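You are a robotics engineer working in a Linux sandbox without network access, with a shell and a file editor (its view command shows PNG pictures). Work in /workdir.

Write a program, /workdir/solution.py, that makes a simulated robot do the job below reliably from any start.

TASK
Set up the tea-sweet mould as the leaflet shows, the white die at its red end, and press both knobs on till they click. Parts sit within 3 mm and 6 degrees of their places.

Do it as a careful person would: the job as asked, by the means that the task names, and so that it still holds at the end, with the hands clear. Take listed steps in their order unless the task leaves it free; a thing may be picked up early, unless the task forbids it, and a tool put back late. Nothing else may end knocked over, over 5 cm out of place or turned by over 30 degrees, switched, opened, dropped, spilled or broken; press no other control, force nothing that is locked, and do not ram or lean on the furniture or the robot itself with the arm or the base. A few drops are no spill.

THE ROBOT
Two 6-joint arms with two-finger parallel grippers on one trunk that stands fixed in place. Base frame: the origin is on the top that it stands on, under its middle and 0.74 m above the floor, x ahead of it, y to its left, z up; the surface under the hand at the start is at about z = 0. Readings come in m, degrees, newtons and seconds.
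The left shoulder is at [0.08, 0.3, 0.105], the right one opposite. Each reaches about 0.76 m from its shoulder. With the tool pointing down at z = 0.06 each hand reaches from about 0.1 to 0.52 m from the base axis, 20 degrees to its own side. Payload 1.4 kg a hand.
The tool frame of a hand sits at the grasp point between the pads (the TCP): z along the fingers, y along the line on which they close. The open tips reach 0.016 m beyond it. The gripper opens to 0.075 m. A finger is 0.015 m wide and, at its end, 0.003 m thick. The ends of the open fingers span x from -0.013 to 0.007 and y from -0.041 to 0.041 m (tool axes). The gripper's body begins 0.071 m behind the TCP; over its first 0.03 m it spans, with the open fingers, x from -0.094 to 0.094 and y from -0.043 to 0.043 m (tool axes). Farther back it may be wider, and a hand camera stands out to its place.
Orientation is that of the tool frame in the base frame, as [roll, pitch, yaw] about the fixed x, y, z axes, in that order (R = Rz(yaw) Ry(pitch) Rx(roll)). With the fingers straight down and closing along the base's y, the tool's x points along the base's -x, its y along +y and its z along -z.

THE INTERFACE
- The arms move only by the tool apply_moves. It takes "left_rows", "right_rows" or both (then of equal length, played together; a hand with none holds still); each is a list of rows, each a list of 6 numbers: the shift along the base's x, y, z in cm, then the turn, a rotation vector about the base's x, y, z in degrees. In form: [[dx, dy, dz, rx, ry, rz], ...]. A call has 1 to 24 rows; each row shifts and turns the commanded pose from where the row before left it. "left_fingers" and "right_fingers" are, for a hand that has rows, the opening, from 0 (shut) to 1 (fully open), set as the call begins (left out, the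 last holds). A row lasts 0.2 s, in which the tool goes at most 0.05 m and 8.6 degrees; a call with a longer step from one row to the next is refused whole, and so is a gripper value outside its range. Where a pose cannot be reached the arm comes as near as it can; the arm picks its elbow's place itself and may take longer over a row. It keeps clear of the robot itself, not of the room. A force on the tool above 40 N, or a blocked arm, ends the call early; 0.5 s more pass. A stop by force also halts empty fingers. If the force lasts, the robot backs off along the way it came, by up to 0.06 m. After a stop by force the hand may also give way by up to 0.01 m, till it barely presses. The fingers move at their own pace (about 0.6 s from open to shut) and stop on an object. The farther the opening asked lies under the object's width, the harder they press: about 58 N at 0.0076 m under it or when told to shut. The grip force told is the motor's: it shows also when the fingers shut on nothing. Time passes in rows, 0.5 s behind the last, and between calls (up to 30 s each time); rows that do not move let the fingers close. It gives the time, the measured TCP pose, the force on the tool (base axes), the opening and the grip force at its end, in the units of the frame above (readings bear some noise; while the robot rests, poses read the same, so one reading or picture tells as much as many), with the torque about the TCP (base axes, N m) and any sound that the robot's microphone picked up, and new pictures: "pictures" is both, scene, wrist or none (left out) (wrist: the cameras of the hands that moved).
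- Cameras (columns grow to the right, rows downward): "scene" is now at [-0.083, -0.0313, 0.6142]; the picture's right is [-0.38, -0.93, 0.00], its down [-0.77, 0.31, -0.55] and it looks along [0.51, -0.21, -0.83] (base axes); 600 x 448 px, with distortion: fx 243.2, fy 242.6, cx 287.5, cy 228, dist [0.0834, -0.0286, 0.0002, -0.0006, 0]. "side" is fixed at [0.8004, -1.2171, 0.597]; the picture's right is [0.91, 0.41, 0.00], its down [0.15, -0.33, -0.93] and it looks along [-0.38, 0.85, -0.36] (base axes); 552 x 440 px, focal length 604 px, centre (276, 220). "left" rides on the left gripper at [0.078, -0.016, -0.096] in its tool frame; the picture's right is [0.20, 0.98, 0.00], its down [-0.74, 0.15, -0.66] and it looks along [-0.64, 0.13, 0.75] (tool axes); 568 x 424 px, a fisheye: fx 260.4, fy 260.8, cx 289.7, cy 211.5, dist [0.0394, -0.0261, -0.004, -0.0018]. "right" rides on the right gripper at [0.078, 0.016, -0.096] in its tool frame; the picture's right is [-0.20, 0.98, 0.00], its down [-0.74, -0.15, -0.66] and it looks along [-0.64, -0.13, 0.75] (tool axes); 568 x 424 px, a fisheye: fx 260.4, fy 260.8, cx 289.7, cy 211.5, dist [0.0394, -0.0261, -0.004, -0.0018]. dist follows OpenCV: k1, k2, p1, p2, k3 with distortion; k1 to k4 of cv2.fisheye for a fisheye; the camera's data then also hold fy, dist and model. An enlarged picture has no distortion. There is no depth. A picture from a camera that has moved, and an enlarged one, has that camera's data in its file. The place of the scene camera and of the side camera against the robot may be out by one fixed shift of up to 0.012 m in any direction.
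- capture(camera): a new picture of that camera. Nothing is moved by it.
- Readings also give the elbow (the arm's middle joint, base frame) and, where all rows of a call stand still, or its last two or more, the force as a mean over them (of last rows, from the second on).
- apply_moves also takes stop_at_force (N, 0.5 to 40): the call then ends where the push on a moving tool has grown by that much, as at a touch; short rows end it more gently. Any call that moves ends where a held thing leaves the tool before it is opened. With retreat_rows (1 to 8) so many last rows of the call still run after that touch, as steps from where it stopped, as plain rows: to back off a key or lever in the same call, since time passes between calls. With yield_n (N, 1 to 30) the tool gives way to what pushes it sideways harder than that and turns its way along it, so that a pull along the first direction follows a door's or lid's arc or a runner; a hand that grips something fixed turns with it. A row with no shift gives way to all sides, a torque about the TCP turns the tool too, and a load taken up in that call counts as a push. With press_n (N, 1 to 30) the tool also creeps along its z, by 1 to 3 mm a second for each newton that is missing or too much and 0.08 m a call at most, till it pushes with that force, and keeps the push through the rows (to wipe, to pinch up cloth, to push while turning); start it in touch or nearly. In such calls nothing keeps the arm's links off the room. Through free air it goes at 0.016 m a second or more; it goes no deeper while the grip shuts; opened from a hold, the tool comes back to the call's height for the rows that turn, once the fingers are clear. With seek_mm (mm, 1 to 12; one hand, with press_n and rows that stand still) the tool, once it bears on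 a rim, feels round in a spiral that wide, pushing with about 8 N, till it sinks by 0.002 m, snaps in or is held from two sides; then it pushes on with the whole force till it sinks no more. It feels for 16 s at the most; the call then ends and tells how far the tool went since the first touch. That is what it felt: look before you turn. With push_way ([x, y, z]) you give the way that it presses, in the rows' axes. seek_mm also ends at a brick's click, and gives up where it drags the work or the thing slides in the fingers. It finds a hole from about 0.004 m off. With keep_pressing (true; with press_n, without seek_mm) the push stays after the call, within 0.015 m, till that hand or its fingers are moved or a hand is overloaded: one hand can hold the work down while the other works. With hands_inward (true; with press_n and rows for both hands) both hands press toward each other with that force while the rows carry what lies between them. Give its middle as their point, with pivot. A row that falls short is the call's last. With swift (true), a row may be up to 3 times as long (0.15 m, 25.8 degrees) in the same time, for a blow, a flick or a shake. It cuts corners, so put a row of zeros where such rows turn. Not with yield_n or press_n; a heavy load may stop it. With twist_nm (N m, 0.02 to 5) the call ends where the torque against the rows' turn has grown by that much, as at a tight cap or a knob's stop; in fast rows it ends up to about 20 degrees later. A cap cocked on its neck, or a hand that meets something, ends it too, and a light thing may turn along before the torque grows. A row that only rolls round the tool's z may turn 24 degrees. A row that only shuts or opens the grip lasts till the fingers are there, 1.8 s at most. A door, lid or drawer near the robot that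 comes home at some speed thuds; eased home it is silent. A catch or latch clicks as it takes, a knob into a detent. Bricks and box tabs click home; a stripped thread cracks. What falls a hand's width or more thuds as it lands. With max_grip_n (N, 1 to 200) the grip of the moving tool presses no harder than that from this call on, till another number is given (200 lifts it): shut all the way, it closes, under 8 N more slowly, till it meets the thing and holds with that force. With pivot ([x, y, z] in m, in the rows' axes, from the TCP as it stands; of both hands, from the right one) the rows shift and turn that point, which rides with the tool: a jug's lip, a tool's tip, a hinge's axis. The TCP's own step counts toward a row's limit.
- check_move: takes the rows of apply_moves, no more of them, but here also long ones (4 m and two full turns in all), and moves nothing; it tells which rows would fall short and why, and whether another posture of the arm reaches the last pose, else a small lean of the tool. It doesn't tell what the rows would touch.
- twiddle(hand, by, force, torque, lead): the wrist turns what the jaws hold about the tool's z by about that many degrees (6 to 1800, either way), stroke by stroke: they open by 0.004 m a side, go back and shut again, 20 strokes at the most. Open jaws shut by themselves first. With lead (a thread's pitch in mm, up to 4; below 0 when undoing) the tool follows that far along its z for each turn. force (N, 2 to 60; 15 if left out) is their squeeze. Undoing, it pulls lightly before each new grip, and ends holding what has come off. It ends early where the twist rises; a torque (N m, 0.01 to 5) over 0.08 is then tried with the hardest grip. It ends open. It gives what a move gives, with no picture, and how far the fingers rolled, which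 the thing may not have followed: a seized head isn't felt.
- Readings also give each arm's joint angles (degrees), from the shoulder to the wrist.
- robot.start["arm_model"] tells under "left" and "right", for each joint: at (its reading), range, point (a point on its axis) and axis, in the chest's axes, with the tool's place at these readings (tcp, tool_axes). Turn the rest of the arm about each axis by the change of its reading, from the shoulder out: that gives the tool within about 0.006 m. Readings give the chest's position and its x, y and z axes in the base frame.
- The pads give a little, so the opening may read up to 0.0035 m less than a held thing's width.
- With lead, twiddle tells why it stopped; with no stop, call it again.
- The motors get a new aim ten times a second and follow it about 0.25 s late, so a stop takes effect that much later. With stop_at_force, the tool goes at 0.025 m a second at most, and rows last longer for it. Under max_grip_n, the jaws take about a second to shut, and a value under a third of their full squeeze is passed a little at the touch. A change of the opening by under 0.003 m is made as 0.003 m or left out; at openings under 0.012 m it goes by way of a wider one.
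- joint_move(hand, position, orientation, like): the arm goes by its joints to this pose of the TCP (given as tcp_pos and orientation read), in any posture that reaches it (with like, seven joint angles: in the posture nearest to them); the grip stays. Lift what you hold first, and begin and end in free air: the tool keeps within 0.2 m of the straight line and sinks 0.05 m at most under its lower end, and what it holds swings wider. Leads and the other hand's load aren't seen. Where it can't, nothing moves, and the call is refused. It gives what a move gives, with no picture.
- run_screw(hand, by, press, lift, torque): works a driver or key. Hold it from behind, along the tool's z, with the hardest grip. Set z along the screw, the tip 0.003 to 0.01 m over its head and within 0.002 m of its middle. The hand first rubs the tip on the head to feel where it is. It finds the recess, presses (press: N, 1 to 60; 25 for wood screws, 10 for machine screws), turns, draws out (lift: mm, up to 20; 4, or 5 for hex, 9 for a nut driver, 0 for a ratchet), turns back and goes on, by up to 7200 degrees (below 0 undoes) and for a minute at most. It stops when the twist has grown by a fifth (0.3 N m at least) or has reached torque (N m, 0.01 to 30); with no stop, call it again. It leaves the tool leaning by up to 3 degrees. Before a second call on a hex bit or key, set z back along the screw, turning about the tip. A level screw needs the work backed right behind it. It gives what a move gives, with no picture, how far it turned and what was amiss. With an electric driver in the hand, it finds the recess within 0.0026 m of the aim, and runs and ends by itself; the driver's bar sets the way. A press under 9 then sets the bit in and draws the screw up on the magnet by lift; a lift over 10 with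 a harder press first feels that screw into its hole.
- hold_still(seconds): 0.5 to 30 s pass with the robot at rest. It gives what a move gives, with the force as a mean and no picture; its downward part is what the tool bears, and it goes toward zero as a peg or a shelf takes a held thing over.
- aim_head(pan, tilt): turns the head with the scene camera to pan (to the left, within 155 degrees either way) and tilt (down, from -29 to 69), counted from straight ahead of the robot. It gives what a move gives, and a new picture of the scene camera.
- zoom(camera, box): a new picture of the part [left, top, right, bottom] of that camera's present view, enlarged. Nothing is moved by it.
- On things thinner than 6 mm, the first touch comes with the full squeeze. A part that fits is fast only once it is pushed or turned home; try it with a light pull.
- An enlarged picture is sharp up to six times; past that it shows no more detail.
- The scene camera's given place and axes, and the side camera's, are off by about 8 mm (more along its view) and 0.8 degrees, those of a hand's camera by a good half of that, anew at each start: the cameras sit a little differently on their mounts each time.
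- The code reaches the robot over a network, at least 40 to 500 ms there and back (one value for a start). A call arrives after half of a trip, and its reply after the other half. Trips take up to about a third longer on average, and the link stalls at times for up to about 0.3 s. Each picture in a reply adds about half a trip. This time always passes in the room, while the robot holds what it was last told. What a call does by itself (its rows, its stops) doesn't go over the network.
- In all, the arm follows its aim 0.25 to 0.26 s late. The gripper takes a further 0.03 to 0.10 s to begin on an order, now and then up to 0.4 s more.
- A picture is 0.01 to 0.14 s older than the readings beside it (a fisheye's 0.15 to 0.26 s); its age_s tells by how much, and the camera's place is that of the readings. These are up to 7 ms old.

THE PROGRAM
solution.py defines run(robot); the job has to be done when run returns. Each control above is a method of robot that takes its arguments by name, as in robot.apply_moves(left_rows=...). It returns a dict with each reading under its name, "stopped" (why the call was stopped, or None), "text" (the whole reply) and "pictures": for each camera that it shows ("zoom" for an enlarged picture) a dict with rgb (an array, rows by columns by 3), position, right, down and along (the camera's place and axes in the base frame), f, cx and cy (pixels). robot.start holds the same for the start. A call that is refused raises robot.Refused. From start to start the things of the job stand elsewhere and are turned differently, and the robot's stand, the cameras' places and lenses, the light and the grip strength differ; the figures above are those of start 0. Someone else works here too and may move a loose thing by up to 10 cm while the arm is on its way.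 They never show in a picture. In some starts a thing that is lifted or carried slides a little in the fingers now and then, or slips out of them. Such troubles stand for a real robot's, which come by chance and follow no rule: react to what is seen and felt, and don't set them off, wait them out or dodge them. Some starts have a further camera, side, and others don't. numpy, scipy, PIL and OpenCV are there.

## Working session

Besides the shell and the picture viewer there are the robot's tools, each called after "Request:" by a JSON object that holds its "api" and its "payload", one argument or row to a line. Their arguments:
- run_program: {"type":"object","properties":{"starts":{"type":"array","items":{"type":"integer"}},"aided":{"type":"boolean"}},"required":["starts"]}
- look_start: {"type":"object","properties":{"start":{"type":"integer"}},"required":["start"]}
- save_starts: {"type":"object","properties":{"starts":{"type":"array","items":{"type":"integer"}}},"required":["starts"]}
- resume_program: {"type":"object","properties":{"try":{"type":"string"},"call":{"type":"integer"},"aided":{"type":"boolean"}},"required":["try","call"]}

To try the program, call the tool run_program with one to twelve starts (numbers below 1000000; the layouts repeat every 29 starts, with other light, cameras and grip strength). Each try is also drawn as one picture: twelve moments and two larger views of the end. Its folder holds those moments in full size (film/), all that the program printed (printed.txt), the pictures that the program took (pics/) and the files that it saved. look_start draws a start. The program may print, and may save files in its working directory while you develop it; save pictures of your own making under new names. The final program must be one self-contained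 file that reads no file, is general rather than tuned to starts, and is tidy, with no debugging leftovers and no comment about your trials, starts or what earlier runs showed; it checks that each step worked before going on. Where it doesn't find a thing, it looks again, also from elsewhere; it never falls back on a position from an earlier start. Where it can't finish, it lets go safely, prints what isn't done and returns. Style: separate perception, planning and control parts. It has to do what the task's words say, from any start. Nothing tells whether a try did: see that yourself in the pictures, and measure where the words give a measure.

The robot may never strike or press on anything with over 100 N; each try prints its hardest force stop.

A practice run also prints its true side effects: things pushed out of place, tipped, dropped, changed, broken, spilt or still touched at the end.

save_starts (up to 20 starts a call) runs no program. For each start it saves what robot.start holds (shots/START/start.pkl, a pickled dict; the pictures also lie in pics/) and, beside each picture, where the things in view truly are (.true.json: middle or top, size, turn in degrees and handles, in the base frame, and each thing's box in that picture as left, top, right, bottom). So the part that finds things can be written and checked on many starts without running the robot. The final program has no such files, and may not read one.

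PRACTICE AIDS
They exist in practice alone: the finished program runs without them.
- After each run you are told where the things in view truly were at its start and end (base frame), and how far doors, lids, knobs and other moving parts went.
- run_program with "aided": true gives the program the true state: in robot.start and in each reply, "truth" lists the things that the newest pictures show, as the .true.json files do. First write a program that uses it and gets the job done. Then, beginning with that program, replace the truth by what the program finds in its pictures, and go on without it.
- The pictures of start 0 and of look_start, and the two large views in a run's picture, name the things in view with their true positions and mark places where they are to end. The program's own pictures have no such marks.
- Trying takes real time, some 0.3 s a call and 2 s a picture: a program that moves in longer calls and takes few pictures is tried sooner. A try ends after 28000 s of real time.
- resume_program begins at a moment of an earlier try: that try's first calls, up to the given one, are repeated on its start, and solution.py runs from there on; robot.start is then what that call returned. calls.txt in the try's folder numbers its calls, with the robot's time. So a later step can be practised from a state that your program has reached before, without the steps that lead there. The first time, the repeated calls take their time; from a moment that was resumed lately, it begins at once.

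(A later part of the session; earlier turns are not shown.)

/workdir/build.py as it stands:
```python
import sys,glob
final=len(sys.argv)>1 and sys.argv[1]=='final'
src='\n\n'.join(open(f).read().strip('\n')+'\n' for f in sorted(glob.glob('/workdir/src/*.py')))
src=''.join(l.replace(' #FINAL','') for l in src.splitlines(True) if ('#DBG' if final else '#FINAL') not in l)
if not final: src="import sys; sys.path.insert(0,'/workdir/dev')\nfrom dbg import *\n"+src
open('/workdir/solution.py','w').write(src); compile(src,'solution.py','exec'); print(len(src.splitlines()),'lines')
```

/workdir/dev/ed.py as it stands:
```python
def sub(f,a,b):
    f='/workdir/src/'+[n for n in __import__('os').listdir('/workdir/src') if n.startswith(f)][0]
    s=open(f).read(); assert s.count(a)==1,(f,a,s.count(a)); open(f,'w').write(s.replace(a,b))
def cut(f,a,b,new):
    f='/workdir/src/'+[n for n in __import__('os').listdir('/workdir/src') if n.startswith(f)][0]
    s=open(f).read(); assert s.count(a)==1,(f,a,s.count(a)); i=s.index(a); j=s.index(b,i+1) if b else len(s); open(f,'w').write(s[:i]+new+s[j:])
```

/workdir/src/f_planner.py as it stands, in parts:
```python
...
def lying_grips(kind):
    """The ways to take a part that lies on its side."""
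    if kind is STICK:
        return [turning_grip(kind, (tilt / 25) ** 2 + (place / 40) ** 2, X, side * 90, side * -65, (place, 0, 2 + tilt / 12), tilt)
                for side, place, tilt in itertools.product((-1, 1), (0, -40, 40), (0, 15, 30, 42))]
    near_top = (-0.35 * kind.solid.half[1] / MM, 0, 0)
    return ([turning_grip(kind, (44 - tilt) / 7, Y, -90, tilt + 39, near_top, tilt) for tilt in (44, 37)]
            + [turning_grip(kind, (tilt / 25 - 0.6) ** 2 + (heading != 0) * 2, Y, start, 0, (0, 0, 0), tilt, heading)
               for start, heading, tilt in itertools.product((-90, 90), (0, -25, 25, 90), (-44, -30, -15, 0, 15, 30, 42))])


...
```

```bash
cd /workdir; cat src/e_eyes.py
```

```text
@dataclass
class Sighting:
    """A fitted shape as a camera saw it, for the calibration."""
    q: np.ndarray
    T: np.ndarray
    weights: np.ndarray

    @classmethod
    def of(cls, q, view, fit, shift_noise, turn_noise):
        axes = np.kron(np.eye(2), fit.T[:3, :3])
        spread = np.linalg.inv(axes.T @ fit.information @ axes + np.eye(6)) + np.diag(spreads(shift_noise, turn_noise) ** 2)
        return cls(q, inv(view.T) @ fit.T, np.linalg.cholesky(np.linalg.inv(spread)).T)

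    def miss(self, T):
        return self.weights @ untwist(inv(self.T) @ T)


def spreads(mm, degrees):
    return np.r_[np.ones(3) * mm * MM, np.ones(3) * degrees * DEG]


MOUNT_SPREAD = spreads((3, 3, 5), 0.45)
SCENE_SPREAD = spreads((9, 9, 12), 0.8)
STAND_SPREAD = spreads((9, 5, 4), (0.5, 1.0, 0.4))
JOINT_SPREAD = np.radians((0.6, 0.5, 0.6, 3, 1.5, 3.5))
ON_TABLE = spreads((20, 20, 0.4), (0.4, 0.4, 12))       # how freely a resting part is fitted
ON_MOULD = spreads((20, 20, 5), (0.7, 0.7, 12))
FAR_REACHES = (10, 7, 5, 3, 2, 1.2, 0.8, 0.8)


def calibrate(model, moulds, fingers, guess, guess_spread):
    """Sets the model's errors so that they explain the sightings. Gives the mould's pose."""
    foot = pose(p=model.kinematics.foot)

    def adopt(x):
        model.offsets, model.mount_error = x[:6] * JOINT_SPREAD, twist(x[6:12] * MOUNT_SPREAD)
        model.stand = foot @ twist(x[12:18] * STAND_SPREAD) @ inv(foot)
        along, across, yaw = x[18:] * guess_spread
        return guess @ flat_pose(along, across, 0, yaw)

    def misses(x):
        mould = adopt(x)
        tool = inv(model.given_mount @ model.mount_error)
        return np.concatenate([x] + [seen.miss(inv(model.camera(seen.q)) @ mould) for seen in moulds]
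                              + [seen.miss(tool) for seen in fingers])

    start = least_squares(misses, np.zeros(21), xtol=1e-4).x
    return adopt(least_squares(misses, start, loss="soft_l1", f_scale=2, xtol=1e-4).x)


@dataclass
class Find:
    score: float
    T: np.ndarray


def groundings(kind, view, T):
    """The pose moved along the line of sight until the part stands on the table and in a tray, the likelier first."""
    beside = apply(T, kind.probes(apply(inv(T), view.eye))[1])
    pixels = view.project(beside)
    weights = np.exp(-beside[:, 2] / (10 * MM)) * view.shows(pixels)
    on_table = view.lookup(view.share("table"), pixels) @ weights > 0.35 * weights.sum()
    floors = [0.0] if kind is BOARD else [0.0, TRAY_FLOOR] if on_table else [TRAY_FLOOR, 0.0]
    ray = (T[:3, 3] - view.eye) / (T[2, 3] - view.eye[2])
    return [pose(T[:3, :3], view.eye + ray * (floor + kind.depth(T) - view.eye[2])) for floor in floors]


def rated(kind, views, T, spread):
    fit = (fit_plank if kind is BOARD else fit_pose)(kind, views, T, spread)
    colour = max(colour_match(kind, view, fit.T)[0] for view in views)
    return Find(np.sqrt(colour * fit.matched / max(fit.shown, 50)), fit.T)


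def distinct(finds, kind):
    """The best of each group of finds that lie in one place, best first."""
    kept = []
    for find in sorted(finds, key=lambda find: -find.score):
        if all(kind.solid.distance(apply(inv(other.T) @ find.T, kind.skin * 0.6)).min() > 0 for other in kept):
            kept.append(find)
    return kept


def best_fit(shape, views, starts, spread, prior, axes=None, reaches=FAR_REACHES):
    return max((fit_pose(shape, views, start, spread, prior, axes, reaches) for start in starts), key=lambda fit: fit.quality)


def fit_plank(plank, views, guess, spread, axes=None, starts=None):
    """Fits the mould or the board. Their holes repeat, so a poor fit is tried again one hole further."""
    fit = best_fit(plank, views, starts or [guess], spread, guess, axes)
    if fit.good(100, 0.93):
        return fit
    return best_fit(plank, views, [fit.T @ flat_pose(x * MM, 0) for x in (0, -42, -21, 21, 42)], spread, guess, axes)


def fit_leaflet(view, starts):
    """The leaflet's pose, if one of these starts leads to it."""
    fits = [fit_pose(LEAFLET, [view], T, spreads((40, 40, 15), (1, 1, 8)), reaches=(30, 30, 25, 20, 14, 10, 7, 5)) for T in starts]
    dbg("leaflet", [], [], [round(fit.quality, 2) for fit in fits]) #DBG
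    best = max(fits, key=lambda fit: fit.quality, default=None)
    if best is None or best.quality < 0.52:
        return None
    T = levelled(best.T)
    starts = [T @ flat_pose(0, y * MM, 0, yaw * DEG) for y in (-8, 0, 8) for yaw in (-2, 0, 2)]
    return levelled(best_fit(LEAFLET, [view], starts, spreads((20, 20, 0.3), (0.05, 0.05, 5)), T, reaches=(7, 5, 4, 4)).T)


class Eyes:
    """Takes the pictures and keeps the world up to date."""

    GOOD, SURE = 0.6, 0.85      # scores of finds
    CLOSE = 0.25                # from this near, a part's size tells how far off it is

    def __init__(self, robot, world):
        self.robot, self.world = robot, world
        self.tints = {}
        self.scene_error = np.eye(4)
        self.table = None       # its outline
        self.bare = None        # places on it with nothing around them
        self.spots = None       # those that are well in sight, to set things down
        self.decoys = []        # kinds and poses that did not stand up to a closer look
        self.ready = False      # whether the head's camera is registered

    # ----- pictures -----

    def picture(self, camera, T=None, bodies=()):
        picture = self.robot.capture(camera=camera)["pictures"][camera]
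        view = View(picture, camera_pose(picture) @ self.scene_error if T is None else T)
        view.hide(bodies)
        self.tints[camera] = view.balance(self.tints.get(camera))
        return view

    def enlarged(self, camera, view, points):
        pixels = view.project(points)
        middle, half = (pixels.max(0) + pixels.min(0)) / 2, np.maximum(np.ptp(pixels, axis=0) / 2, 45)
        middle = np.clip(middle, 45, view.size - 45)
        box = np.r_[np.maximum(middle - half, 0), np.minimum(middle + half, view.size)]
        zoom = View(self.robot.zoom(camera=camera, box=[int(side) for side in box])["pictures"]["zoom"], view.T)
        zoom.table = view.table
        return zoom

    @staticmethod
    def hand_bodies(arm, sides=(-1, 1)):
        return [apply(arm.tool, body) for body in Hand(arm.opening).bodies(sides)]

    def hand_view(self, arm):
        return self.picture(arm.hand, arm.model.camera(arm.q), self.hand_bodies(arm))

    def hand_views(self, arm, points):
        """The hand camera's picture, and the part of it around these points enlarged."""
        view = self.hand_view(arm)
        return [view, self.enlarged(arm.hand, view, points)]

    def in_front(self, view, T, but=()):
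        """The bodies of the known things that may hide something at T."""
        bodies = [body for part in self.world.parts if part not in but for body in part.bodies()
                  if part.kind is not BOARD and gap(part.T, view.T) < gap(T, view.T)]
        return bodies + [apply(self.world.leaflet, LEAFLET.solid.vertices)]

    def refine(self, kind, views, T):
        """Fits a part that rests near T, and rates the result."""
        if self.world.floor_at(T[:3, 3]):
            return rated(kind, views, T, ON_MOULD)
        likely, *others = groundings(kind, views[0], T)
        find = rated(kind, views, likely, ON_TABLE)
        if others and find.score < self.SURE and gap(T, views[0].T) < self.CLOSE:
            other = rated(kind, views, others[0], ON_TABLE)
            find = other if other.score > find.score + 0.07 else find
        return find

    # ----- the head's camera -----

    def find_table(self, view):
        """Outlines the table, a rectangle around the bare patches that come near the robot, and notes where it is bare."""
        grid = np.stack(np.meshgrid(np.arange(-0.1, 1.0, 0.005), np.arange(-0.9, 0.9, 0.005), 0.0), -1)[:, :, 0]
        pixels = view.project(grid)
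        bare = ((view.lookup(view.share("table"), pixels) > 0.4) & view.shows(pixels)).astype(np.uint8)
        patches = cv2.morphologyEx(bare, cv2.MORPH_OPEN, np.ones((7, 7)))
        labels = cv2.connectedComponents(patches)[1]
        near = cv2.findNonZero(np.isin(labels, labels[(np.linalg.norm(grid, axis=2) < 0.35) & (patches > 0)]).astype(np.uint8))
        top = cv2.fillConvexPoly(np.zeros_like(bare), cv2.boxPoints(cv2.minAreaRect(near)).round().astype(np.int32), 1)
        self.table = ConvexHull(grid[patches & top > 0][:, :2]).equations
        room = cv2.distanceTransform(cv2.morphologyEx(bare & top, cv2.MORPH_CLOSE, np.ones((2, 2))), cv2.DIST_L2, 3)
        self.bare = grid[room > 8]
        self.spots = self.bare[(self.bare[:, 0] > 0.09) & (abs(self.bare[:, 1] + 0.13) < 0.49)]

    def on_table(self, points):
        return (points[:, :2] @ self.table[:, :2].T + self.table[:, 2]).max(1) < -8 * MM

    def find_leaflet(self, view):
        return fit_leaflet(view, [T for _, T in search(LEAFLET, view, self.on_table, 0.0)[:5]])

    def hiding_places(self):
        """Places all over the table, those first around which the head's camera sees the least bare table."""
        grid = np.array(list(itertools.product(np.arange(0.1, 0.9, 0.12), np.arange(-0.76, 0.8, 0.12), [0.0])))
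        grid = grid[self.on_table(grid)]
        return sorted(grid, key=lambda place: (np.linalg.norm(self.bare - place, axis=1) < 0.08).sum())

    def find_fixtures(self):
        """Finds the mould and the leaflet in the head's picture."""
        view = self.picture("scene")
        self.find_table(view)
        moulds, self.world.leaflet = search(MOULD, view, self.on_table, 0.0), self.find_leaflet(view)
        if not moulds or self.world.leaflet is None:
            return False
        T = moulds[0][1]
        band = np.array([(x, y, MOULD_TOP) for x in range(150, 220, 4) for y in (-20, 0, 20)]) * MM
        reds = [view.lookup(view.share("red"), view.project(apply(T, band * (end, 1, 1)))).sum() for end in (-1, 1)]
        T = T @ flat_pose(0, 0, 0, np.pi * np.argmax(reds))
        mould = fit_plank(MOULD, [view], T, spreads((30, 30, 8), (1, 1, 5)))
        self.world.move_mould(mould.T)
        dbg("fixtures", [view], [(MOULD, mould.T), (LEAFLET, self.world.leaflet)], mould.matched, mould.shown, reds) #DBG
        return max(reds) > 2 and mould.good(100, 0.4)

    def register_scene(self):
        """Corrects the head camera's place, so that it sees the mould where the hand's camera did."""
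        view = self.picture("scene")
        mould = self.world.mould
        zoom = self.enlarged("scene", view, apply(mould, MOULD.solid.vertices * 1.25))
        starts = turned_guesses(MOULD, view, mould, 3) + [mould]
        fit = fit_plank(MOULD, [zoom], mould, SCENE_SPREAD, view.T, starts)
        dbg("register", [zoom], [(MOULD, fit.T)], fit.matched, fit.shown, untwist(inv(view.T) @ mould @ inv(fit.T) @ view.T) * S6) #DBG
        if fit.good(150, 0.7):
            self.scene_error = self.scene_error @ inv(view.T) @ mould @ inv(fit.T) @ view.T
        self.ready = True

    def find_mould_again(self, wide):
        """Follows the mould if it has been moved."""
        old, assembly = self.world.mould, self.world.assembly()
        zoom = self.enlarged("scene", wide, apply(old, MOULD.solid.vertices * 1.5))
        fit = fit_plank(assembly, [zoom], old, ON_TABLE)
        if not fit.good(150, 0.75):
            hits = [T @ flat_pose(0, 0, 0, np.pi * (T[:3, 0] @ old[:3, 0] < 0))
                    for kind in (MOULD, BOARD) for _, T in search(kind, wide, self.on_table, 0.0)[:2]]
            fit = fit_plank(assembly, [zoom], old, ON_TABLE * (3, 3, 1, 1, 1, 1), starts=[fit.T, *map(levelled, hits)])
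        dbg("mould again", [zoom], [(assembly, fit.T)], fit.matched, fit.shown, untwist(inv(old) @ fit.T) * S6) #DBG
        if fit.good(150, 0.6) and np.linalg.norm(untwist(inv(old) @ fit.T) / spreads(5, 1.5)) > 1:
            self.world.move_mould(fit.T)

    def find_obstacles_again(self, wide):
        leaflet = fit_leaflet(wide, [self.world.leaflet])
        leaflet = self.find_leaflet(wide) if leaflet is None else leaflet
        if leaflet is not None:
            self.world.leaflet = leaflet
        starts = [flat_pose(x * MM, y * MM) for x in (-14, 0, 14) for y in (-14, 0, 14)]
        mast = best_fit(MAST, [wide], starts, spreads((15, 15, 1), 0.5), np.eye(4), reaches=FAR_REACHES[:4])
        dbg("mast", [], [], mast.matched, mast.shown, mast.quality, mast.T[:3, 3] * 1000) #DBG
        if mast.good(35, 0.6):
            self.world.mast = levelled(mast.T)

    def survey(self):
        """Looks over the table from the head for the loose parts whose places are unknown."""
        wide = self.picture("scene")
        self.find_table(wide)
        self.find_mould_again(wide)
        self.find_obstacles_again(wide)
        corners = np.array(list(itertools.product((-0.2, 0.2), (-0.2, 0.2), (0.0, 0.04))))
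        tiles = [self.enlarged("scene", wide, corners + (x, y, 0)) for x in (0.26, 0.6) for y in (-0.45, -0.12, 0.2)]
        self.find_missing(lambda kind: [wide] if kind is BOARD else tiles)
        dbg("survey", tiles, [(p.kind, p.T) for p in self.world.parts if p.T is not None] + [(LEAFLET, self.world.leaflet)]) #DBG

    def find_missing(self, views_for, bodies=()):
        for kind in (BOARD, STICK, KNOB, *DIES):
            missing = [part for part in self.world.loose(kind) if part.T is None]
            if missing:
                finds = self.finds(kind, views_for(kind), self.on_table, bodies)
                dbg("finds " + kind.name, [], [], [(round(f.score, 2), *(f.T[:3, 3] * 1000).round().tolist(), round(f.T[2, 2])) for f in finds[:3]]) #DBG
                for part, find in zip(missing, finds):
                    if find.score > self.GOOD:
                        part.T = kind.at_rest(find.T)

    def finds(self, kind, views, allowed, bodies=(), but=()):
        """Parts of this kind in these pictures, other than the known ones."""
        known = [body for part in self.world.parts if part not in but and part.kind.colour == kind.colour
                 for body in part.bodies()]
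        finds = []
        for view in views:
            view.hide([*bodies, *known, apply(self.world.leaflet, LEAFLET.solid.vertices)])
            for floor in self.world.floors():
                hits = search(kind, view, lambda points: allowed(points) & (self.world.floor_at(points) == floor),
                              floor or TRAY_FLOOR / 2, kind.rests)
                for _, T in hits[:6]:
                    find = self.refine(kind, [view], T)
                    find.score -= lying(find.T) * (0.07 if gap(T, view.T) < self.CLOSE else 0.15)
                    find.score -= 0.12 * sum(decoy is kind and gap(place, find.T) < 0.03 for decoy, place in self.decoys)
                    finds.append(find)
        return distinct([find for find in finds if self.on_table(find.T[None, :3, 3])[0]], kind)

    def doubt(self, part, T):
        """Forgets a part's place, and trusts finds there less from now on."""
        self.decoys.append((part.kind, T))
        part.T = None

    # ----- the hands' cameras -----

    def sight_mould(self, arm, moulds, fingers):
        """Adds what this hand's camera now shows of the mould and of the fingers to the calibration's lists."""
        view, assembly = self.hand_view(arm), self.world.assembly()
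        guess, spread = self.world.mould, spreads((20, 20, 15), 5)
        fit = fit_plank(assembly, [view], guess, spread, view.T)
        if not fit.good(100, 0.85):
            fit = fit_plank(assembly, [view], guess, spread, view.T, turned_guesses(MOULD, view, guess, 11, 6))
        dbg("calibration", [view], [(assembly, fit.T)], fit.matched, fit.shown, untwist(inv(guess) @ fit.T) * S6) #DBG
        if fit.good(100, 0.78):
            moulds.append(Sighting.of(arm.q, view, fit, 1.0, 0.2))
        view.hide([])
        fit = fit_pose(Hand(arm.opening), [view], arm.tool, MOUNT_SPREAD, axes=view.T)
        if fit.good(60, 0.7):
            fingers.append(Sighting.of(arm.q, view, fit, 0.4, 0.3))

    def look_around(self, arm):
        """Looks from the hand for the loose parts whose places are unknown."""
        view = self.hand_view(arm)
        self.find_missing(lambda kind: [view], self.hand_bodies(arm))
        dbg("around", [view], [(p.kind, p.T) for p in self.world.loose() if p.T is not None]) #DBG

    def look_at(self, arm, part):
        """Measures a loose part, and its neighbours, from the hand. Tells whether it is there."""
        view, hand, kind = self.hand_view(arm), self.hand_bodies(arm), part.kind
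        place = part.T[:3, 3]
        if kind.round and self.in_sight(view, hand, part) < 0.45:      # its neighbours hide it, so the last look stands
            return True
        for other in self.world.loose():
            if other is part or other.T is not None and np.linalg.norm(other.T[:3, 3] - place) < 0.16:
                self.track(view, hand, other, other is part)
        if part.T is None:
            dbg("lost " + kind.name, [view], []) #DBG
            return False
        views = [view, self.enlarged(arm.hand, view, apply(part.T, kind.solid.vertices * 1.3))]
        for each in views:
            each.hide(hand + self.in_front(view, part.T, [part]))
        find = self.refine(kind, views, part.T)
        starts = kind.attitudes(part.T) if find.score < self.SURE else []
        if kind is STICK:       # the upper and the lower edge of its end look alike
            starts += [find.T @ flat_pose(x * MM, 0) for x in (-11, 11)]
        find = max([find] + [self.refine(kind, views, T) for T in starts], key=lambda find: find.score - 0.03 * lying(find.T))
        part.T = kind.at_rest(self.right_way_round(kind, views[1], find.T) if kind.round else find.T)
        if find.score > self.SURE:
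            self.decoys = [(decoy, T) for decoy, T in self.decoys if gap(T, find.T) > 0.03]
        elif find.score < 0.4:
            self.doubt(part, part.T)
        dbg("look " + kind.name, views, [(kind, find.T)], find.score, find.T[:3, 3] * 1000, (find.T[:3, 3] - place) * 1000, round(find.T[2, 2], 2)) #DBG
        return part.T is not None

    def in_sight(self, view, hand, part):
        """Hides in the view what is in front of the part, and gives the share of the part that is left."""
        view.hide(hand + self.in_front(view, part.T, [part]))
        return view.shows(view.project(apply(part.T, part.kind.skin))).mean()

    @staticmethod
    def right_way_round(kind, view, T):
        """The pose of a die or knob, by the end in view: a die has its flower on top, a knob its hole below."""
        ends = [T, T @ pose(rot(Y * np.pi))]
        near, far = ends if apply(inv(T), view.eye)[2] > 0 else ends[::-1]
        detail = relief(view, near @ pose(p=UP * kind.solid.half[1]))
        dbg("end " + kind.name, [], [], detail and float(detail * 100), near is T, round(T[2, 2])) #DBG
        if detail is None:
            return T
        return near if (detail < 0.018 if kind is KNOB else detail > 0.009) else far

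    def track(self, view, hand, part, needed):
        """Follows a loose part in this view, also if it has been moved."""
        def near(points):
            return np.linalg.norm(points[:, :2] - last[:2, 3], axis=1) < 0.15

        if self.in_sight(view, hand, part) < 0.9 and not needed:
            return
        last, find = part.T, self.refine(part.kind, [view], part.T)
        if find.score < 0.7:
            finds = self.finds(part.kind, [view], near, hand, [part])
            dbg("track " + part.kind.name, [], [], find.score, [(round(f.score, 2), round(gap(f.T, last) * 1000)) for f in finds[:2]]) #DBG
            find = max([find] + finds, key=lambda find: find.score - 0.5 * gap(find.T, last))
        if find.score > self.GOOD - 0.1 * needed:
            part.T = part.kind.at_rest(find.T)
        elif needed:
            self.doubt(part, last)

    def fit_load(self, arm, views):
        """Measures how the held part sits in the fingers."""
        kind, hold = arm.load.part.kind, arm.load.hold
        camera_side = arm.model.given_mount[1, 3]
        bodies = self.hand_bodies(arm, [np.sign(camera_side)] if abs(camera_side) > kind.width / 2 else [])
        for other, T in self.world.assembly().pieces if kind is not BOARD else ():
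            body = apply(self.world.mould @ T, other.solid.vertices)
            if other.round and np.linalg.norm(body.mean(0) - views[0].eye) < gap(arm.held, views[0].T) - 10 * MM:
                bodies.append(body)
        for view in views:
            view.hide(bodies)
        fit = fit_pose(kind, views, arm.held, spreads((3, 0.6, 3), (0.6, 2, 0.6)), axes=arm.tool, reaches=FAR_REACHES[2:])
        if not fit.good(60, 0.8):
            slides = itertools.product((-6 * MM, 0, 6 * MM), (0, 6 * MM, 12 * MM), (-12 * DEG, 0, 12 * DEG))
            starts = [arm.tool @ pose(rot(Y * turn), (x, 0, z)) @ inv(hold) for x, z, turn in slides]
            slid = best_fit(kind, views, starts, spreads((10, 0.6, 10), (1, 15, 1)), arm.held, arm.tool, FAR_REACHES[1:])
            dbg("slid?", [], [], (fit.matched, fit.shown), (slid.matched, slid.shown), fit.quality, slid.quality, untwist(inv(arm.tool) @ slid.T @ hold) * S6) #DBG
            fit = slid if slid.quality > fit.quality + 0.12 else fit
        return fit

    def fit_mould(self, arm, views, guess, spread, bodies):
        """Measures the mould as this hand's camera sees it; `bodies` hide some of it."""
        assembly, axes = self.world.assembly(), pose(p=arm.tool[:3, 3])
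        for view in views:
            view.hide(self.hand_bodies(arm) + bodies)
        fit = fit_pose(assembly, views, guess, spread, axes=axes, reaches=FAR_REACHES[2:])
        if not fit.good(0, 0.75):
            moved = fit_plank(assembly, views, guess, spreads((15, 15, 4), (1, 1, 4)), axes)
            dbg("mould moved?", [], [], (fit.matched, fit.shown), (moved.matched, moved.shown), untwist(inv(guess) @ moved.T) * S6) #DBG
            fit = moved if moved.matched > 80 and moved.quality > fit.quality + 0.08 else fit
        return fit

    def inspect(self, arm, mould, spread):
        """Measures the held part and the mould in the same pictures. Gives the mould's fit."""
        kind = arm.load.part.kind
        around = np.array(list(itertools.product((-0.03, 0.03), (-0.03, 0.03), (-0.035, 0.02))))
        views = self.hand_views(arm, arm.held[:3, 3] + around)
        load = self.fit_load(arm, views)
        base = self.fit_mould(arm, views, mould, spread, [apply(load.T, kind.solid.vertices)])
        dbg("inspect " + kind.name, views, [(self.world.assembly(), base.T), (kind, load.T)], (load.matched, load.shown), untwist(inv(arm.tool) @ load.T @ arm.load.hold) * S6, (base.matched, base.shown), untwist(inv(mould) @ base.T) * S6, unhide=True) #DBG
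        if not load.good(40, 0.4):
            raise Mishap(f"the {kind.name} cannot be made out in the fingers")
        arm.load.hold = inv(load.T) @ arm.tool
        return base

    def check(self, arm, kind, seat, mould):
        """Measures a part that should lie at `seat` in the mould's frame. Gives its pose there, or None."""
        views = self.hand_views(arm, apply(mould @ seat, kind.solid.vertices * 1.6))
        base = self.fit_mould(arm, views, mould, spreads(3, 1), [apply(mould @ seat, kind.solid.vertices)])
        for view in views:
            view.hide(self.hand_bodies(arm))
        shape = Group([(kind, np.eye(4))], [(other, inv(seat) @ T) for other, T in self.world.assembly().pieces if T is not seat])
        T = base.T @ seat
        fit = fit_pose(shape, views, T, spreads(1.5, 1), reaches=FAR_REACHES[3:])
        if not fit.good(25, 0.6):
            starts = [T @ flat_pose(x * MM, 0, z * MM) for x in (-5, 0, 5) for z in (0, 5, 10)]
            other = best_fit(shape, views, starts, spreads(6, 6), T, reaches=FAR_REACHES[1:])
            dbg("misplaced?", [], [], (fit.matched, fit.shown), (other.matched, other.shown), untwist(inv(T) @ other.T) * S6) #DBG
            fit = other if other.quality > fit.quality + 0.2 else fit
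        dbg("check " + kind.name, views, [(self.world.assembly(), base.T), (shape, fit.T)], (fit.matched, fit.shown), (base.matched, base.shown), untwist(inv(T) @ fit.T) * S6, colour_match(kind, views[1], fit.T), unhide=True) #DBG
        if base.good(100, 0.7):
            self.world.move_mould(base.T)
        if fit.good(25, 0.45):
            return inv(base.T) @ fit.T
        return seat if colour_match(kind, views[1], T)[0] > 0.3 else None

    def slide_of(self, arm, stick, middle):
        """Measures how far a seated stick lies along its groove from `middle`."""
        found = self.check(arm, STICK, stick.seat, self.world.mould)
        if found is None:
            raise Mishap("a stick cannot be made out under the board")
        near_end = np.sign(apply(inv(stick.T), arm.tool[:3, 3])[0])
        slid = (inv(middle) @ found)[0, 3] - near_end * 0.6 * MM        # its one end in view looks so much too long
        dbg("slide", [], [], slid * 1000) #DBG
        self.world.settle(stick, middle @ flat_pose(slid, 0))
        return slid
```

```bash
cd /workdir; cat dev/dbg.py; grep -n "set down\|plan stick\|Trouble\|grip \|checkpoint" runs/025_start266/dbg.txt | head -60; ls runs/025_start266 runs/025_start266/film runs/025_start266/state
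```

```text
"""Development hooks: log, overlays, record and replay."""
import sys,os,pickle,time,json,glob,numpy as np,cv2
np.set_printoptions(linewidth=220,suppress=True,precision=2,legacy='1.25')
S6=np.array([1e3]*3+[180/np.pi]*3)
STATE={'n':0,'t':0,'k':0,'out':'dbg','pe':None,'save':True}
class Rec:
    def __init__(s,robot):
        s._r=robot; s.Refused=robot.Refused; s.start=robot.start; dbg_start(s); s.f=open('log.pkl','wb'); s._put('start',{},s.start)
    def _put(s,n,k,r):
        r=dict(r); r['pictures']={c:{a:b for a,b in P.items() if a!='rgb'} for c,P in r.get('pictures',{}).items()}
        pickle.dump((n,k,r),s.f); s.f.flush()
    def __getattr__(s,n):
        f=getattr(s._r,n)
        def g(**k):
            STATE['n']+=1
            try: r=f(**k)
            except s.Refused as e:
                s._put(n,k,{'refused':str(e)}); print('REFUSED',n,e); raise
            STATE['t']=r.get('t',STATE['t']); s._put(n,k,r); return r
        return g
def read_log(run):
    f=open(f'/workdir/runs/{run}/log.pkl','rb'); L=[]; files=[p for p in sorted(glob.glob(f'/workdir/runs/{run}/pics/*.png'),key=lambda p:int(os.path.basename(p).split('_')[0])) if '/000_' not in p]
    while True:
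        try: L.append(pickle.load(f))
        except EOFError: return L
        for c,P in L[-1][2]['pictures'].items(): P['file']=(files.pop(0) if files else None) if len(L)>1 else f'/workdir/runs/{run}/pics/000_{c}.png'
def with_rgb(run,i,r):
    r=dict(r); r['pictures']={c:dict(P,rgb=cv2.imread(P['file'])[...,::-1].copy()) for c,P in r.get('pictures',{}).items()}; return r
class End(BaseException): pass
class Replay:
    class Refused(Exception): pass
    def __init__(s,run): s.run=run; s.L=read_log(run); s.i=0; s.start=with_rgb(run,0,s.L[0][2]); STATE['n']=0; STATE['k']=0
    def __getattr__(s,n):
        def g(**k):
            j=s.i+1
            while j<len(s.L) and s.L[j][0]=='apply_moves' and n!='apply_moves': j+=1
            if j>=len(s.L): raise End()
            if n=='apply_moves' and s.L[j][0]!=n: return s.last
            if s.L[j][0]!=n: print('diverged',n,s.L[j][0]); raise End()
            s.i=STATE['n']=j; r=s.L[j][2]
            if 'refused' in r: raise s.Refused(r['refused'])
            if 't' in r: s.last=r
            return with_rgb(s.run,j,r)
        return g
def dbg_wrap(robot): return robot if isinstance(robot,Replay) else Rec(robot)
def dbg(tag,views,items,*args,unhide=False):
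    print(f"[{STATE['n']} {STATE['t']:.0f}s] {tag}:",*[round(a,2) if isinstance(a,float) else a for a in args],flush=True,file=out())
    if not views or not STATE['save']: return
    pe=sys._getframe(1).f_globals['project_edges']; ims=[]
    for v in views:
        im=np.clip(v.image-4,0,255); im=np.where((v.hidden>0)[...,None],im*.85+[18,0,18],im).astype(np.uint8); h=v.hidden
        if unhide: v.hidden=v.blind
        for shape,T in items:
            for q in pe(v,T,shape)[1]: cv2.circle(im,tuple((q*8).round().astype(int).tolist()),5,(0,255,255),-1,cv2.LINE_AA,3)
        v.hidden=h; ims.append(im)
    H=max(i.shape[0] for i in ims); ims=[np.pad(i,((0,H-i.shape[0]),(0,600-i.shape[1]),(0,0))) for i in ims]
    im=np.hstack(ims) if len(ims)<6 else np.vstack([np.hstack(ims[:3]),np.hstack(ims[3:6])])
    os.makedirs(STATE['out'],exist_ok=True); cv2.imwrite(f"{STATE['out']}/{STATE['n']:03d}_{tag.replace(' ','_')}.jpg",im[...,::-1],[1,92])

def out():
    if STATE['out']!='dbg': return sys.stdout
    if 'f' not in STATE: STATE['f']=open('dbg.txt','w')
    return STATE['f']
SKIP=("left_","right_","chest","head","t:","right joints","left joints")
def dbg_reply(arm,reply):
    extra=[l for l in reply['text'].splitlines() if not l.startswith(SKIP)]
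    if extra or reply['stopped']: dbg('reply',[],[],reply['stopped'],extra,[k for k in reply if not k.startswith(SKIP+('text','pictures','stopped')) and k!='t'])
def dbg_trace(e):
    import traceback
    dbg('MISHAP',[],[],repr(e))
    if type(e).__name__!='Mishap': traceback.print_exc(file=out()); print('BUG',repr(e))
def dbg_checkpoint(job,left):
    w,e=job.world,job.eyes
    st=dict(left=len(left),mould=w.mould,leaflet=w.leaflet,parts=[(p.T,p.seat) for p in w.parts],eyes={k:v for k,v in e.__dict__.items() if k not in('robot','world','decoys')},active=job.active and job.active.hand,
      arms=[dict(model={k:v for k,v in a.model.__dict__.items() if k!='kinematics'},kin=a.model.kinematics.__dict__,rest={k:v for k,v in a.__dict__.items() if k in('command','adrift','bias')}) for a in job.arms])
    dbg('checkpoint',[],[],len(left))
    if STATE['out']=='dbg': os.makedirs('state',exist_ok=True); pickle.dump(st,open(f"state/{STATE['n']}.pkl",'wb'))
def dbg_resume(job,left):
    if job.robot.start['t']<1: return False
    run,n=open('/workdir/dev/resume.txt').read().split(); st=pickle.load(open(f'/workdir/runs/{run}/state/{n}.pkl','rb')); w=job.world
    STATE['n']=int(n); del left[:len(left)-st['left']]; w.mould,w.leaflet=st['mould'],st['leaflet']; job.eyes.__dict__.update(st['eyes'])
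    for p,(T,seat) in zip(w.parts,st['parts']): p.T,p.seat=T,seat
    for a,d in zip(job.arms,st['arms']):
        a.model.__dict__.update(d['model']); a.model.kinematics.__dict__.update(d['kin']); a.__dict__.update(d['rest'])
        if a.hand==st['active']: job.active=a
    return True
def dbg_start(robot):
    """A resumed program's start lacks the arm model: fill it in from the earlier try."""
    if robot.start.get('t',1)<1: return
    run,n=open('/workdir/dev/resume.txt').read().split(); L=read_log(run); first=L[0][2]
    base=int(open(f'/workdir/runs/{run}/base.txt').read()) if os.path.exists(f'/workdir/runs/{run}/base.txt') else 0
    last=[r for _,_,r in L[:int(n)-base+1] if 'right_tcp_pos' in r][-1]
    robot.start={**first,**last,'pictures':first['pictures'],'arm_model':first['arm_model']}; open('base.txt','w').write(n)
def dbg_final(robot):
    if 'truth' not in robot.start: return
    T={(t['name'],*t['centre']):t for t in robot.capture(camera='scene')['truth']}.values()
    b=[t for t in T if 'mould base' in t['name']][0]; a=np.radians(b['yaw']); R=np.array([[np.cos(a),np.sin(a),0],[-np.sin(a),np.cos(a),0],[0,0,1]])
    seats={'stick':[(-135,33),(135,33)],'six-hole':[(0,54)],'knob':[(-160,77.5),(160,77.5)],**{c:[(x,36)] for c,x in zip("white yellow green pink blue black".split(),range(-105,106,42))}}; out_=[]
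    for k,S in seats.items():
        for t in T:
            if k in t['name'] and ('die' in t['name'] or k in('stick','six-hole') or 'wooden knob' in t['name']):
                p=R@(np.array(t['centre'])-(*b['centre'][:2],0))*1000; out_.append(f"{k} {min(np.linalg.norm(p-(x,0,z)) for x,z in S):.1f}"+(f" tilt {t['tilt']}" if t['tilt']>3 else ''))
    print('TRUTH',', '.join(out_))
DROPPED=set()
def dbg_drop(job,plan,part):
    f='/workdir/dev/drop.txt'; names=open(f).read().split() if os.path.exists(f) else []
    if part.kind.name.split()[0] not in names or id(part) in DROPPED: return
    DROPPED.add(id(part)); g=sys._getframe(1).f_globals; arm=plan.arm; T=g['shifted'](arm.tool,g['UP']*.075)
    arm.straight(T,.02)
    if part.kind.round and 'topple' in names:
        H=arm.held; k=len(DROPPED); opts=[g['shifted'](g['pose'](g['rot'](arm.tool[:3,1]*s*.85)@arm.tool[:3,:3],arm.tool[:3,3]),-g['UP']*.01*(k%3)) for s in (-1,1)]
        arm.straight(min(opts,key=lambda P:job.planner.strain(arm.model,P)),.02)
    if part.kind.name=='stick':
        H=arm.held; opts=[g['shifted'](H@g['pose'](g['rot'](g['X']*s*.95))@arm.load.hold,-g['UP']*.035) for s in (-1,1)]
        arm.straight(min(opts,key=lambda P:job.planner.strain(arm.model,P)),.02)
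    arm.grip(.075); arm.grip(.075); raise g['Mishap']('practice drop')
def dbg_enough(left):
    f='/workdir/dev/stop.txt'; t=open(f).read().strip() if os.path.exists(f) else ''
    return bool(t) and len(left)<=int(t)
31:[43 81s] plan stick: right 2.85 [-30.6    6.38 119.06  51.53  91.06  59.62] tilt 0.0 0.0 [19.   0.  14.5] False None
33:[49 94s] plan stick: right 2.26 [-30.63   6.17 119.3   51.52  91.06  59.68] tilt 0.0 0.0 [19.   0.  14.5] False None
43:[70 124s] plan stick: right 2.85 [-27.94   9.74 115.19  52.02  91.02  63.1 ] tilt 0.0 0.0 [19.   0.  14.5] False None
46:[74 131s] plan stick: right 0.65 [-25.13   9.1  117.33  50.54  90.98  65.97] tilt 0.0 90.0 [ -0. -12.   0.] 1 [ 0.44 -0.58  0.01]
51:[85 163s] set down: [ 440.23 -585.27    9.26] [-0.1, -0.5, 1.6]
52:[89 172s] plan stick: right 2.96 [-5.58 24.45 96.21 46.03 90.12 -1.66] tilt 10.0 0.0 [-46.74   0.    15.47] False None
54:[94 180s] plan stick: right 2.38 [-5.45 24.57 96.09 46.02 90.18 -1.36] tilt 10.0 0.0 [-46.74   0.    15.47] False None
65:[115 212s] plan stick: right 2.96 [-5.58 23.62 97.41 45.65 90.93  2.86] tilt 10.0 0.0 [-46.74   0.    15.47] False None
67:[119 220s] plan stick: right 2.38 [-5.45 23.72 97.33 45.62 90.88  2.6 ] tilt 10.0 0.0 [-46.74   0.    15.47] False None
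80:[140 260s] checkpoint: 10
81:[140 260s] plan stick: right 4.63 [ -24.67   35.72   84.22   50.75  104.95 -112.03] tilt -15.0 0.0 [21.59  0.   15.38] False None
84:[145 270s] plan stick: right 4.05 [ -26.81   41.62   71.44   63.6    91.   -113.23] tilt 0.0 -90.0 [40. 12.  0.] 1 [ 0.33 -0.58  0.01]
86:[148 274s] plan stick: right 3.07 [ -26.76   41.65   71.33   63.68   91.   -113.19] tilt 0.0 -90.0 [40. 12.  0.] 1 [ 0.33 -0.58  0.01]
91:[159 305s] set down: [ 326.39 -580.32    9.87] [-0.4, 0.6, 1.8]
92:[163 315s] plan stick: right 2.4 [-39.32  37.06  77.92  61.65  91.18 -46.41] tilt 0.0 0.0 [19.   0.  14.5] False None
95:[167 321s] plan stick: right 0.73 [-42.82  36.52  79.76  60.33  91.23 -48.35] tilt 0.0 -90.0 [-0. 12.  0.] 1 [ 0.52 -0.49  0.01]
97:[170 324s] plan stick: right 0.12 [-42.78  36.58  79.63  60.41  91.23 -48.33] tilt 0.0 -90.0 [-0. 12.  0.] 1 [ 0.52 -0.49  0.01]
102:[180 355s] set down: [ 515.38 -495.22    9.61] [0.8, 0.3, 1.1]
103:[184 364s] plan stick: right 4.04 [-28.1   44.1   64.89  57.21  73.56 -57.14] tilt 20.0 0.0 [-35.42   0.    15.93] False [ 0.27 -0.52  0.01]
106:[188 372s] plan stick: right 2.69 [-28.14  48.37  58.1   62.23  78.   -57.01] tilt 15.0 -90.0 [-42.59  12.91   0.  ] 1 [ 0.4  -0.61  0.01]
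112:[200 408s] set down: [ 395.54 -609.56    8.9 ] [0.5, -0.2, 0.6]
113:[204 417s] plan stick: right 3.05 [-38.6   49.22  55.82  65.08  83.32 -49.19] tilt 10.0 0.0 [25.26  0.   15.47] False None
116:[208 423s] plan stick: right 1.31 [-43.96  43.76  66.11  58.27  78.54 -54.76] tilt 15.0 -90.0 [-2.59 12.91  0.  ] 1 [ 0.52 -0.49  0.01]
118:[211 427s] plan stick: right 0.59 [-43.87  43.91  65.96  58.28  78.53 -54.84] tilt 15.0 -90.0 [-2.59 12.91  0.  ] 1 [ 0.52 -0.49  0.01]
124:[221 457s] set down: [ 515.31 -493.82    9.3 ] [0.5, -0.3, -1.6]
125:[225 467s] plan stick: right 4.03 [-27.96  43.91  65.29  56.98  73.57 -57.05] tilt 20.0 0.0 [-35.42   0.    15.93] False [ 0.27 -0.52  0.01]
128:[229 474s] plan stick: right 2.8 [-28.49  49.79  55.5   63.64  77.87 -58.07] tilt 15.0 -90.0 [-42.59  12.91   0.  ] 1 [ 0.49 -0.46  0.01]
134:[241 511s] set down: [ 490.21 -459.7     9.26] [0.5, 0.2, 1.0]
135:[245 520s] plan stick: right 3.11 [-16.28  49.97  54.54  65.71  82.97 -49.34] tilt 10.0 0.0 [25.26  0.   15.47] False None
138:[249 526s] plan stick: right 1.46 [-21.53  43.91  66.09  58.1   78.32 -54.09] tilt 15.0 -90.0 [-2.59 12.91  0.  ] 1 [ 0.47 -0.4   0.01]
140:[252 530s] plan stick: right 0.75 [-21.43  44.19  65.7   58.24  78.29 -54.24] tilt 15.0 -90.0 [-2.59 12.91  0.  ] 1 [ 0.47 -0.4   0.01]
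146:[263 563s] set down: [ 469.8  -405.38    9.29] [-0.1, 0.0, 2.8]
147:[267 572s] plan stick: right 3.03 [-10.02  39.93  72.09  58.23  82.91 -49.03] tilt 10.0 0.0 [25.26  0.   15.47] False None
150:[271 578s] plan stick: right 1.34 [-15.96  36.47  78.63  53.48  77.97 -55.94] tilt 15.0 -90.0 [-2.59 12.91  0.  ] 1 [ 0.35 -0.6   0.01]
152:[274 582s] plan stick: right 0.62 [-15.87  36.58  78.56  53.43  77.97 -55.93] tilt 15.0 -90.0 [-2.59 12.91  0.  ] 1 [ 0.35 -0.6   0.01]
158:[285 616s] set down: [ 350.54 -605.15    8.55] [-0.8, 0.0, 0.2]
159:[289 625s] MISHAP: Mishap('no grip brings the rest stick at the plain end to its place')
164:[299 631s] plan stick: right 2.65 [-42.02  39.51  72.78  57.82  83.41 -48.77] tilt 10.0 0.0 [25.26  0.   15.47] False None
167:[303 638s] plan stick: right 1.15 [-47.42  34.74  81.17  52.02  78.75 -53.64] tilt 15.0 -90.0 [-2.59 12.91  0.  ] 1 [ 0.51 -0.52  0.01]
169:[306 642s] plan stick: right 0.42 [-47.65  34.89  80.96  52.07  78.76 -53.58] tilt 15.0 -90.0 [-2.59 12.91  0.  ] 1 [ 0.51 -0.52  0.01]
176:[317 676s] set down: [ 504.78 -524.99    9.19] [-0.4, -0.5, 0.6]
177:[321 685s] plan stick: right 4.06 [-31.7   44.95  63.47  57.78  73.6  -57.2 ] tilt 20.0 0.0 [-35.42   0.    15.93] False [ 0.26 -0.52  0.01]
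180:[325 692s] plan stick: right 2.72 [-31.98  49.74  55.6   63.49  77.97 -57.67] tilt 15.0 -90.0 [-42.59  12.91   0.  ] 1 [ 0.52 -0.46  0.01]
186:[337 729s] set down: [ 514.56 -464.86    9.74] [-0.8, -0.2, 1.7]
187:[341 738s] plan stick: right 3.68 [-19.71  48.04  58.04  58.64  74.39 -52.08] tilt 20.0 0.0 [15.58  0.   15.93] False [ 0.16 -0.05  0.01]
190:[345 746s] plan stick: right 3.93 [-21.01  52.3   50.06  63.53  73.62 -56.23] tilt 20.0 0.0 [15.58  0.   15.93] False [ 0.16 -0.05  0.01]
194:[350 757s] plan stick: right 2.61 [-20.96  53.51  49.04  66.17  77.87 -57.18] tilt 15.0 -90.0 [-2.59 12.91  0.  ] 1 [ 0.47 -0.42  0.01]
199:[360 787s] set down: [ 465.22 -420.55    9.67] [-0.2, -0.1, 0.3]
200:[364 796s] plan stick: right 2.72 [-12.16  39.82  72.19  58.26  82.93 -49.11] tilt 10.0 0.0 [25.26  0.   15.47] False None
203:[368 802s] plan stick: right 1.46 [-12.99  45.67  64.41  66.57  90.8  -51.32] tilt 0.0 -90.0 [-0. 12.  0.] 1 [ 0.3  -0.56  0.01]
205:[371 806s] plan stick: right 0.64 [-13.15  45.81  64.15  66.69  90.8  -51.5 ] tilt 0.0 -90.0 [-0. 12.  0.] 1 [ 0.3  -0.56  0.01]
210:[381 836s] set down: [ 300.19 -559.87    9.67] [-1.8, 0.9, 2.9]
211:[385 846s] plan stick: right 2.29 [-39.52  29.8   89.57  57.33  91.19 -45.95] tilt 0.0 0.0 [19.   0.  14.5] False None
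215:[389 852s] plan stick: right 0.64 [-43.46  29.79  90.5   56.38  91.24 -48.34] tilt 0.0 -90.0 [-0. 12.  0.] 1 [ 0.51 -0.52  0.01]
217:[392 856s] plan stick: right 0.0 [-43.48  29.84  90.42  56.41  91.24 -48.29] tilt 0.0 -90.0 [-0. 12.  0.] 1 [ 0.51 -0.52  0.01]
223:[403 890s] set down: [ 506.04 -525.05   10.08] [0.6, 1.4, 2.0]
224:[407 899s] plan stick: right 4.08 [-31.62  45.18  62.87  58.07  73.65 -56.95] tilt 20.0 0.0 [-35.42   0.    15.93] False [ 0.26 -0.52  0.01]
227:[411 907s] plan stick: right 2.74 [-31.58  50.35  54.64  63.68  78.05 -57.01] tilt 15.0 -90.0 [-42.59  12.91   0.  ] 1 [ 0.52 -0.46  0.01]
233:[423 943s] set down: [ 514.73 -465.12    9.02] [-0.1, 0.3, 1.8]
234:[427 953s] plan stick: right 3.68 [-19.73  48.12  58.06  58.52  74.4  -52.03] tilt 20.0 0.0 [15.58  0.   15.93] False [ 0.16 -0.05  0.01]
runs/025_start266:
calls.txt
dbg
dbg.txt
film
film.png
log.pkl
pics
printed.txt
solution.py
state

runs/025_start266/film:
00_0s.png
01_46s.png
02_93s.png
03_169s.png
04_255s.png
05_404s.png
06_596s.png
07_703s.png
08_881s.png
09_1131s.png
10_1271s.png
11_1305s.png

runs/025_start266/state:
140.pkl
```

```bash
cd /workdir; cp -r src src_v8; cat > /tmp/e.py <<'E'
from ed import *
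sub('f_','(place, 0, 2 + tilt / 12), tilt)','(place, 0, 6.5 + tilt / 20), tilt)')
E
cd dev; PYTHONPATH=. python /tmp/e.py; cd ..; : > dev/drop.txt; echo "025_start266 140" > dev/resume.txt; python build.py; sed -n 138,146p runs/025_start266/calls.txt | cut -c1-150
```

```text
2322 lines
138 260.5 s apply_moves
139 260.6 s capture
140 260.8 s zoom
141 266.4 s apply_moves
142 268.8 s apply_moves
143 270.3 s apply_moves
144 270.4 s capture
145 270.8 s zoom
146 274.0 s apply_moves
```

Request:
{"api": "resume_program", "payload": {
  "try": "025_start266",
  "call": 140,
  "aided": true
}}

```text
start 266: the program ran to its end; ended at 1174 s after 429 calls; force stops 0; side effects: none; picture: runs/026_start266/film.png
truly, at the start (base frame, m): sweet mould base middle [0.277, -0.092, 0.038], turned -90.0 degrees; rest stick middle [0.486, -0.339, 0.011], turned 87.0 degrees; rest stick middle [0.313, -0.379, 0.018], turned 0.0 degrees; white flower die middle [0.359, 0.178, 0.027], turned -87.0 degrees; yellow flower die middle [0.294, 0.239, 0.027], turned -87.0 degrees; green flower die middle [0.421, 0.181, 0.027], turned -87.0 degrees; pink flower die middle [0.163, 0.092, 0.02], turned 110.0 degrees; blue flower die middle [0.418, 0.245, 0.027], turned -87.0 degrees; black flower die middle [0.356, 0.242, 0.027], turned -87.0 degrees; six-hole board middle [0.387, -0.07, 0.01], turned -87.0 degrees; wooden knob middle [0.234, -0.318, 0.02], turned 37.0 degrees; wooden knob middle [0.249, -0.411, 0.02], turned -90.0 degrees; die tray middle [0.358, 0.21, 0.006], turned -87.0 degrees; fittings tray middle [0.303, -0.379, 0.006], turned -90.0 degrees; tea-sweet mould leaflet middle [0.592, -0.08, 0.133], turned -86.0 degrees
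truly, at the end (base frame, m): sweet mould base middle [0.277, -0.092, 0.038], turned -90.0 degrees; rest stick middle [0.274, 0.043, 0.033], turned 91.0 degrees; rest stick middle [0.509, -0.584, 0.008], turned 112.0 degrees; white flower die middle [0.359, 0.178, 0.027], turned -87.0 degrees; yellow flower die middle [0.294, 0.239, 0.027], turned -87.0 degrees; green flower die middle [0.421, 0.181, 0.027], turned -87.0 degrees; pink flower die middle [0.163, 0.092, 0.02], turned 110.0 degrees; blue flower die middle [0.418, 0.245, 0.027], turned -87.0 degrees; black flower die middle [0.356, 0.242, 0.027], turned -87.0 degrees; six-hole board middle [0.387, -0.07, 0.01], turned -87.0 degrees; wooden knob middle [0.21, -0.309, 0.02], turned 40.0 degrees; wooden knob middle [0.229, -0.401, 0.02], turned -86.0 degrees; fittings tray middle [0.283, -0.366, 0.006], turned -86.0 degrees; die tray middle [0.358, 0.21, 0.006], turned -87.0 degrees
Trouble: no grip brings the rest stick at the plain end to its place
REFUSED joint_move it found no way there; nothing moved
Trouble: the right arm cannot get there: it found no way there; nothing moved
Trouble: no hand can take the stick
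Trouble: no hand can take the stick
Trouble: no hand can take the stick
Trouble: no hand can take the stick
Trouble: no hand can take the stick
Trouble: no hand can take the stick
TRUTH stick 3.0, stick 426.5 tilt 90, six-hole 120.5, knob 105.1, knob 166.8, white 184.5, yellow 268.7, green 290.4, pink 235.1, blue 424.2, black 446.1
Not done: rest stick at the plain end, white die, yellow die, green die, pink die, blue die, black die, six-hole board, knob at the red end, knob at the plain end
```

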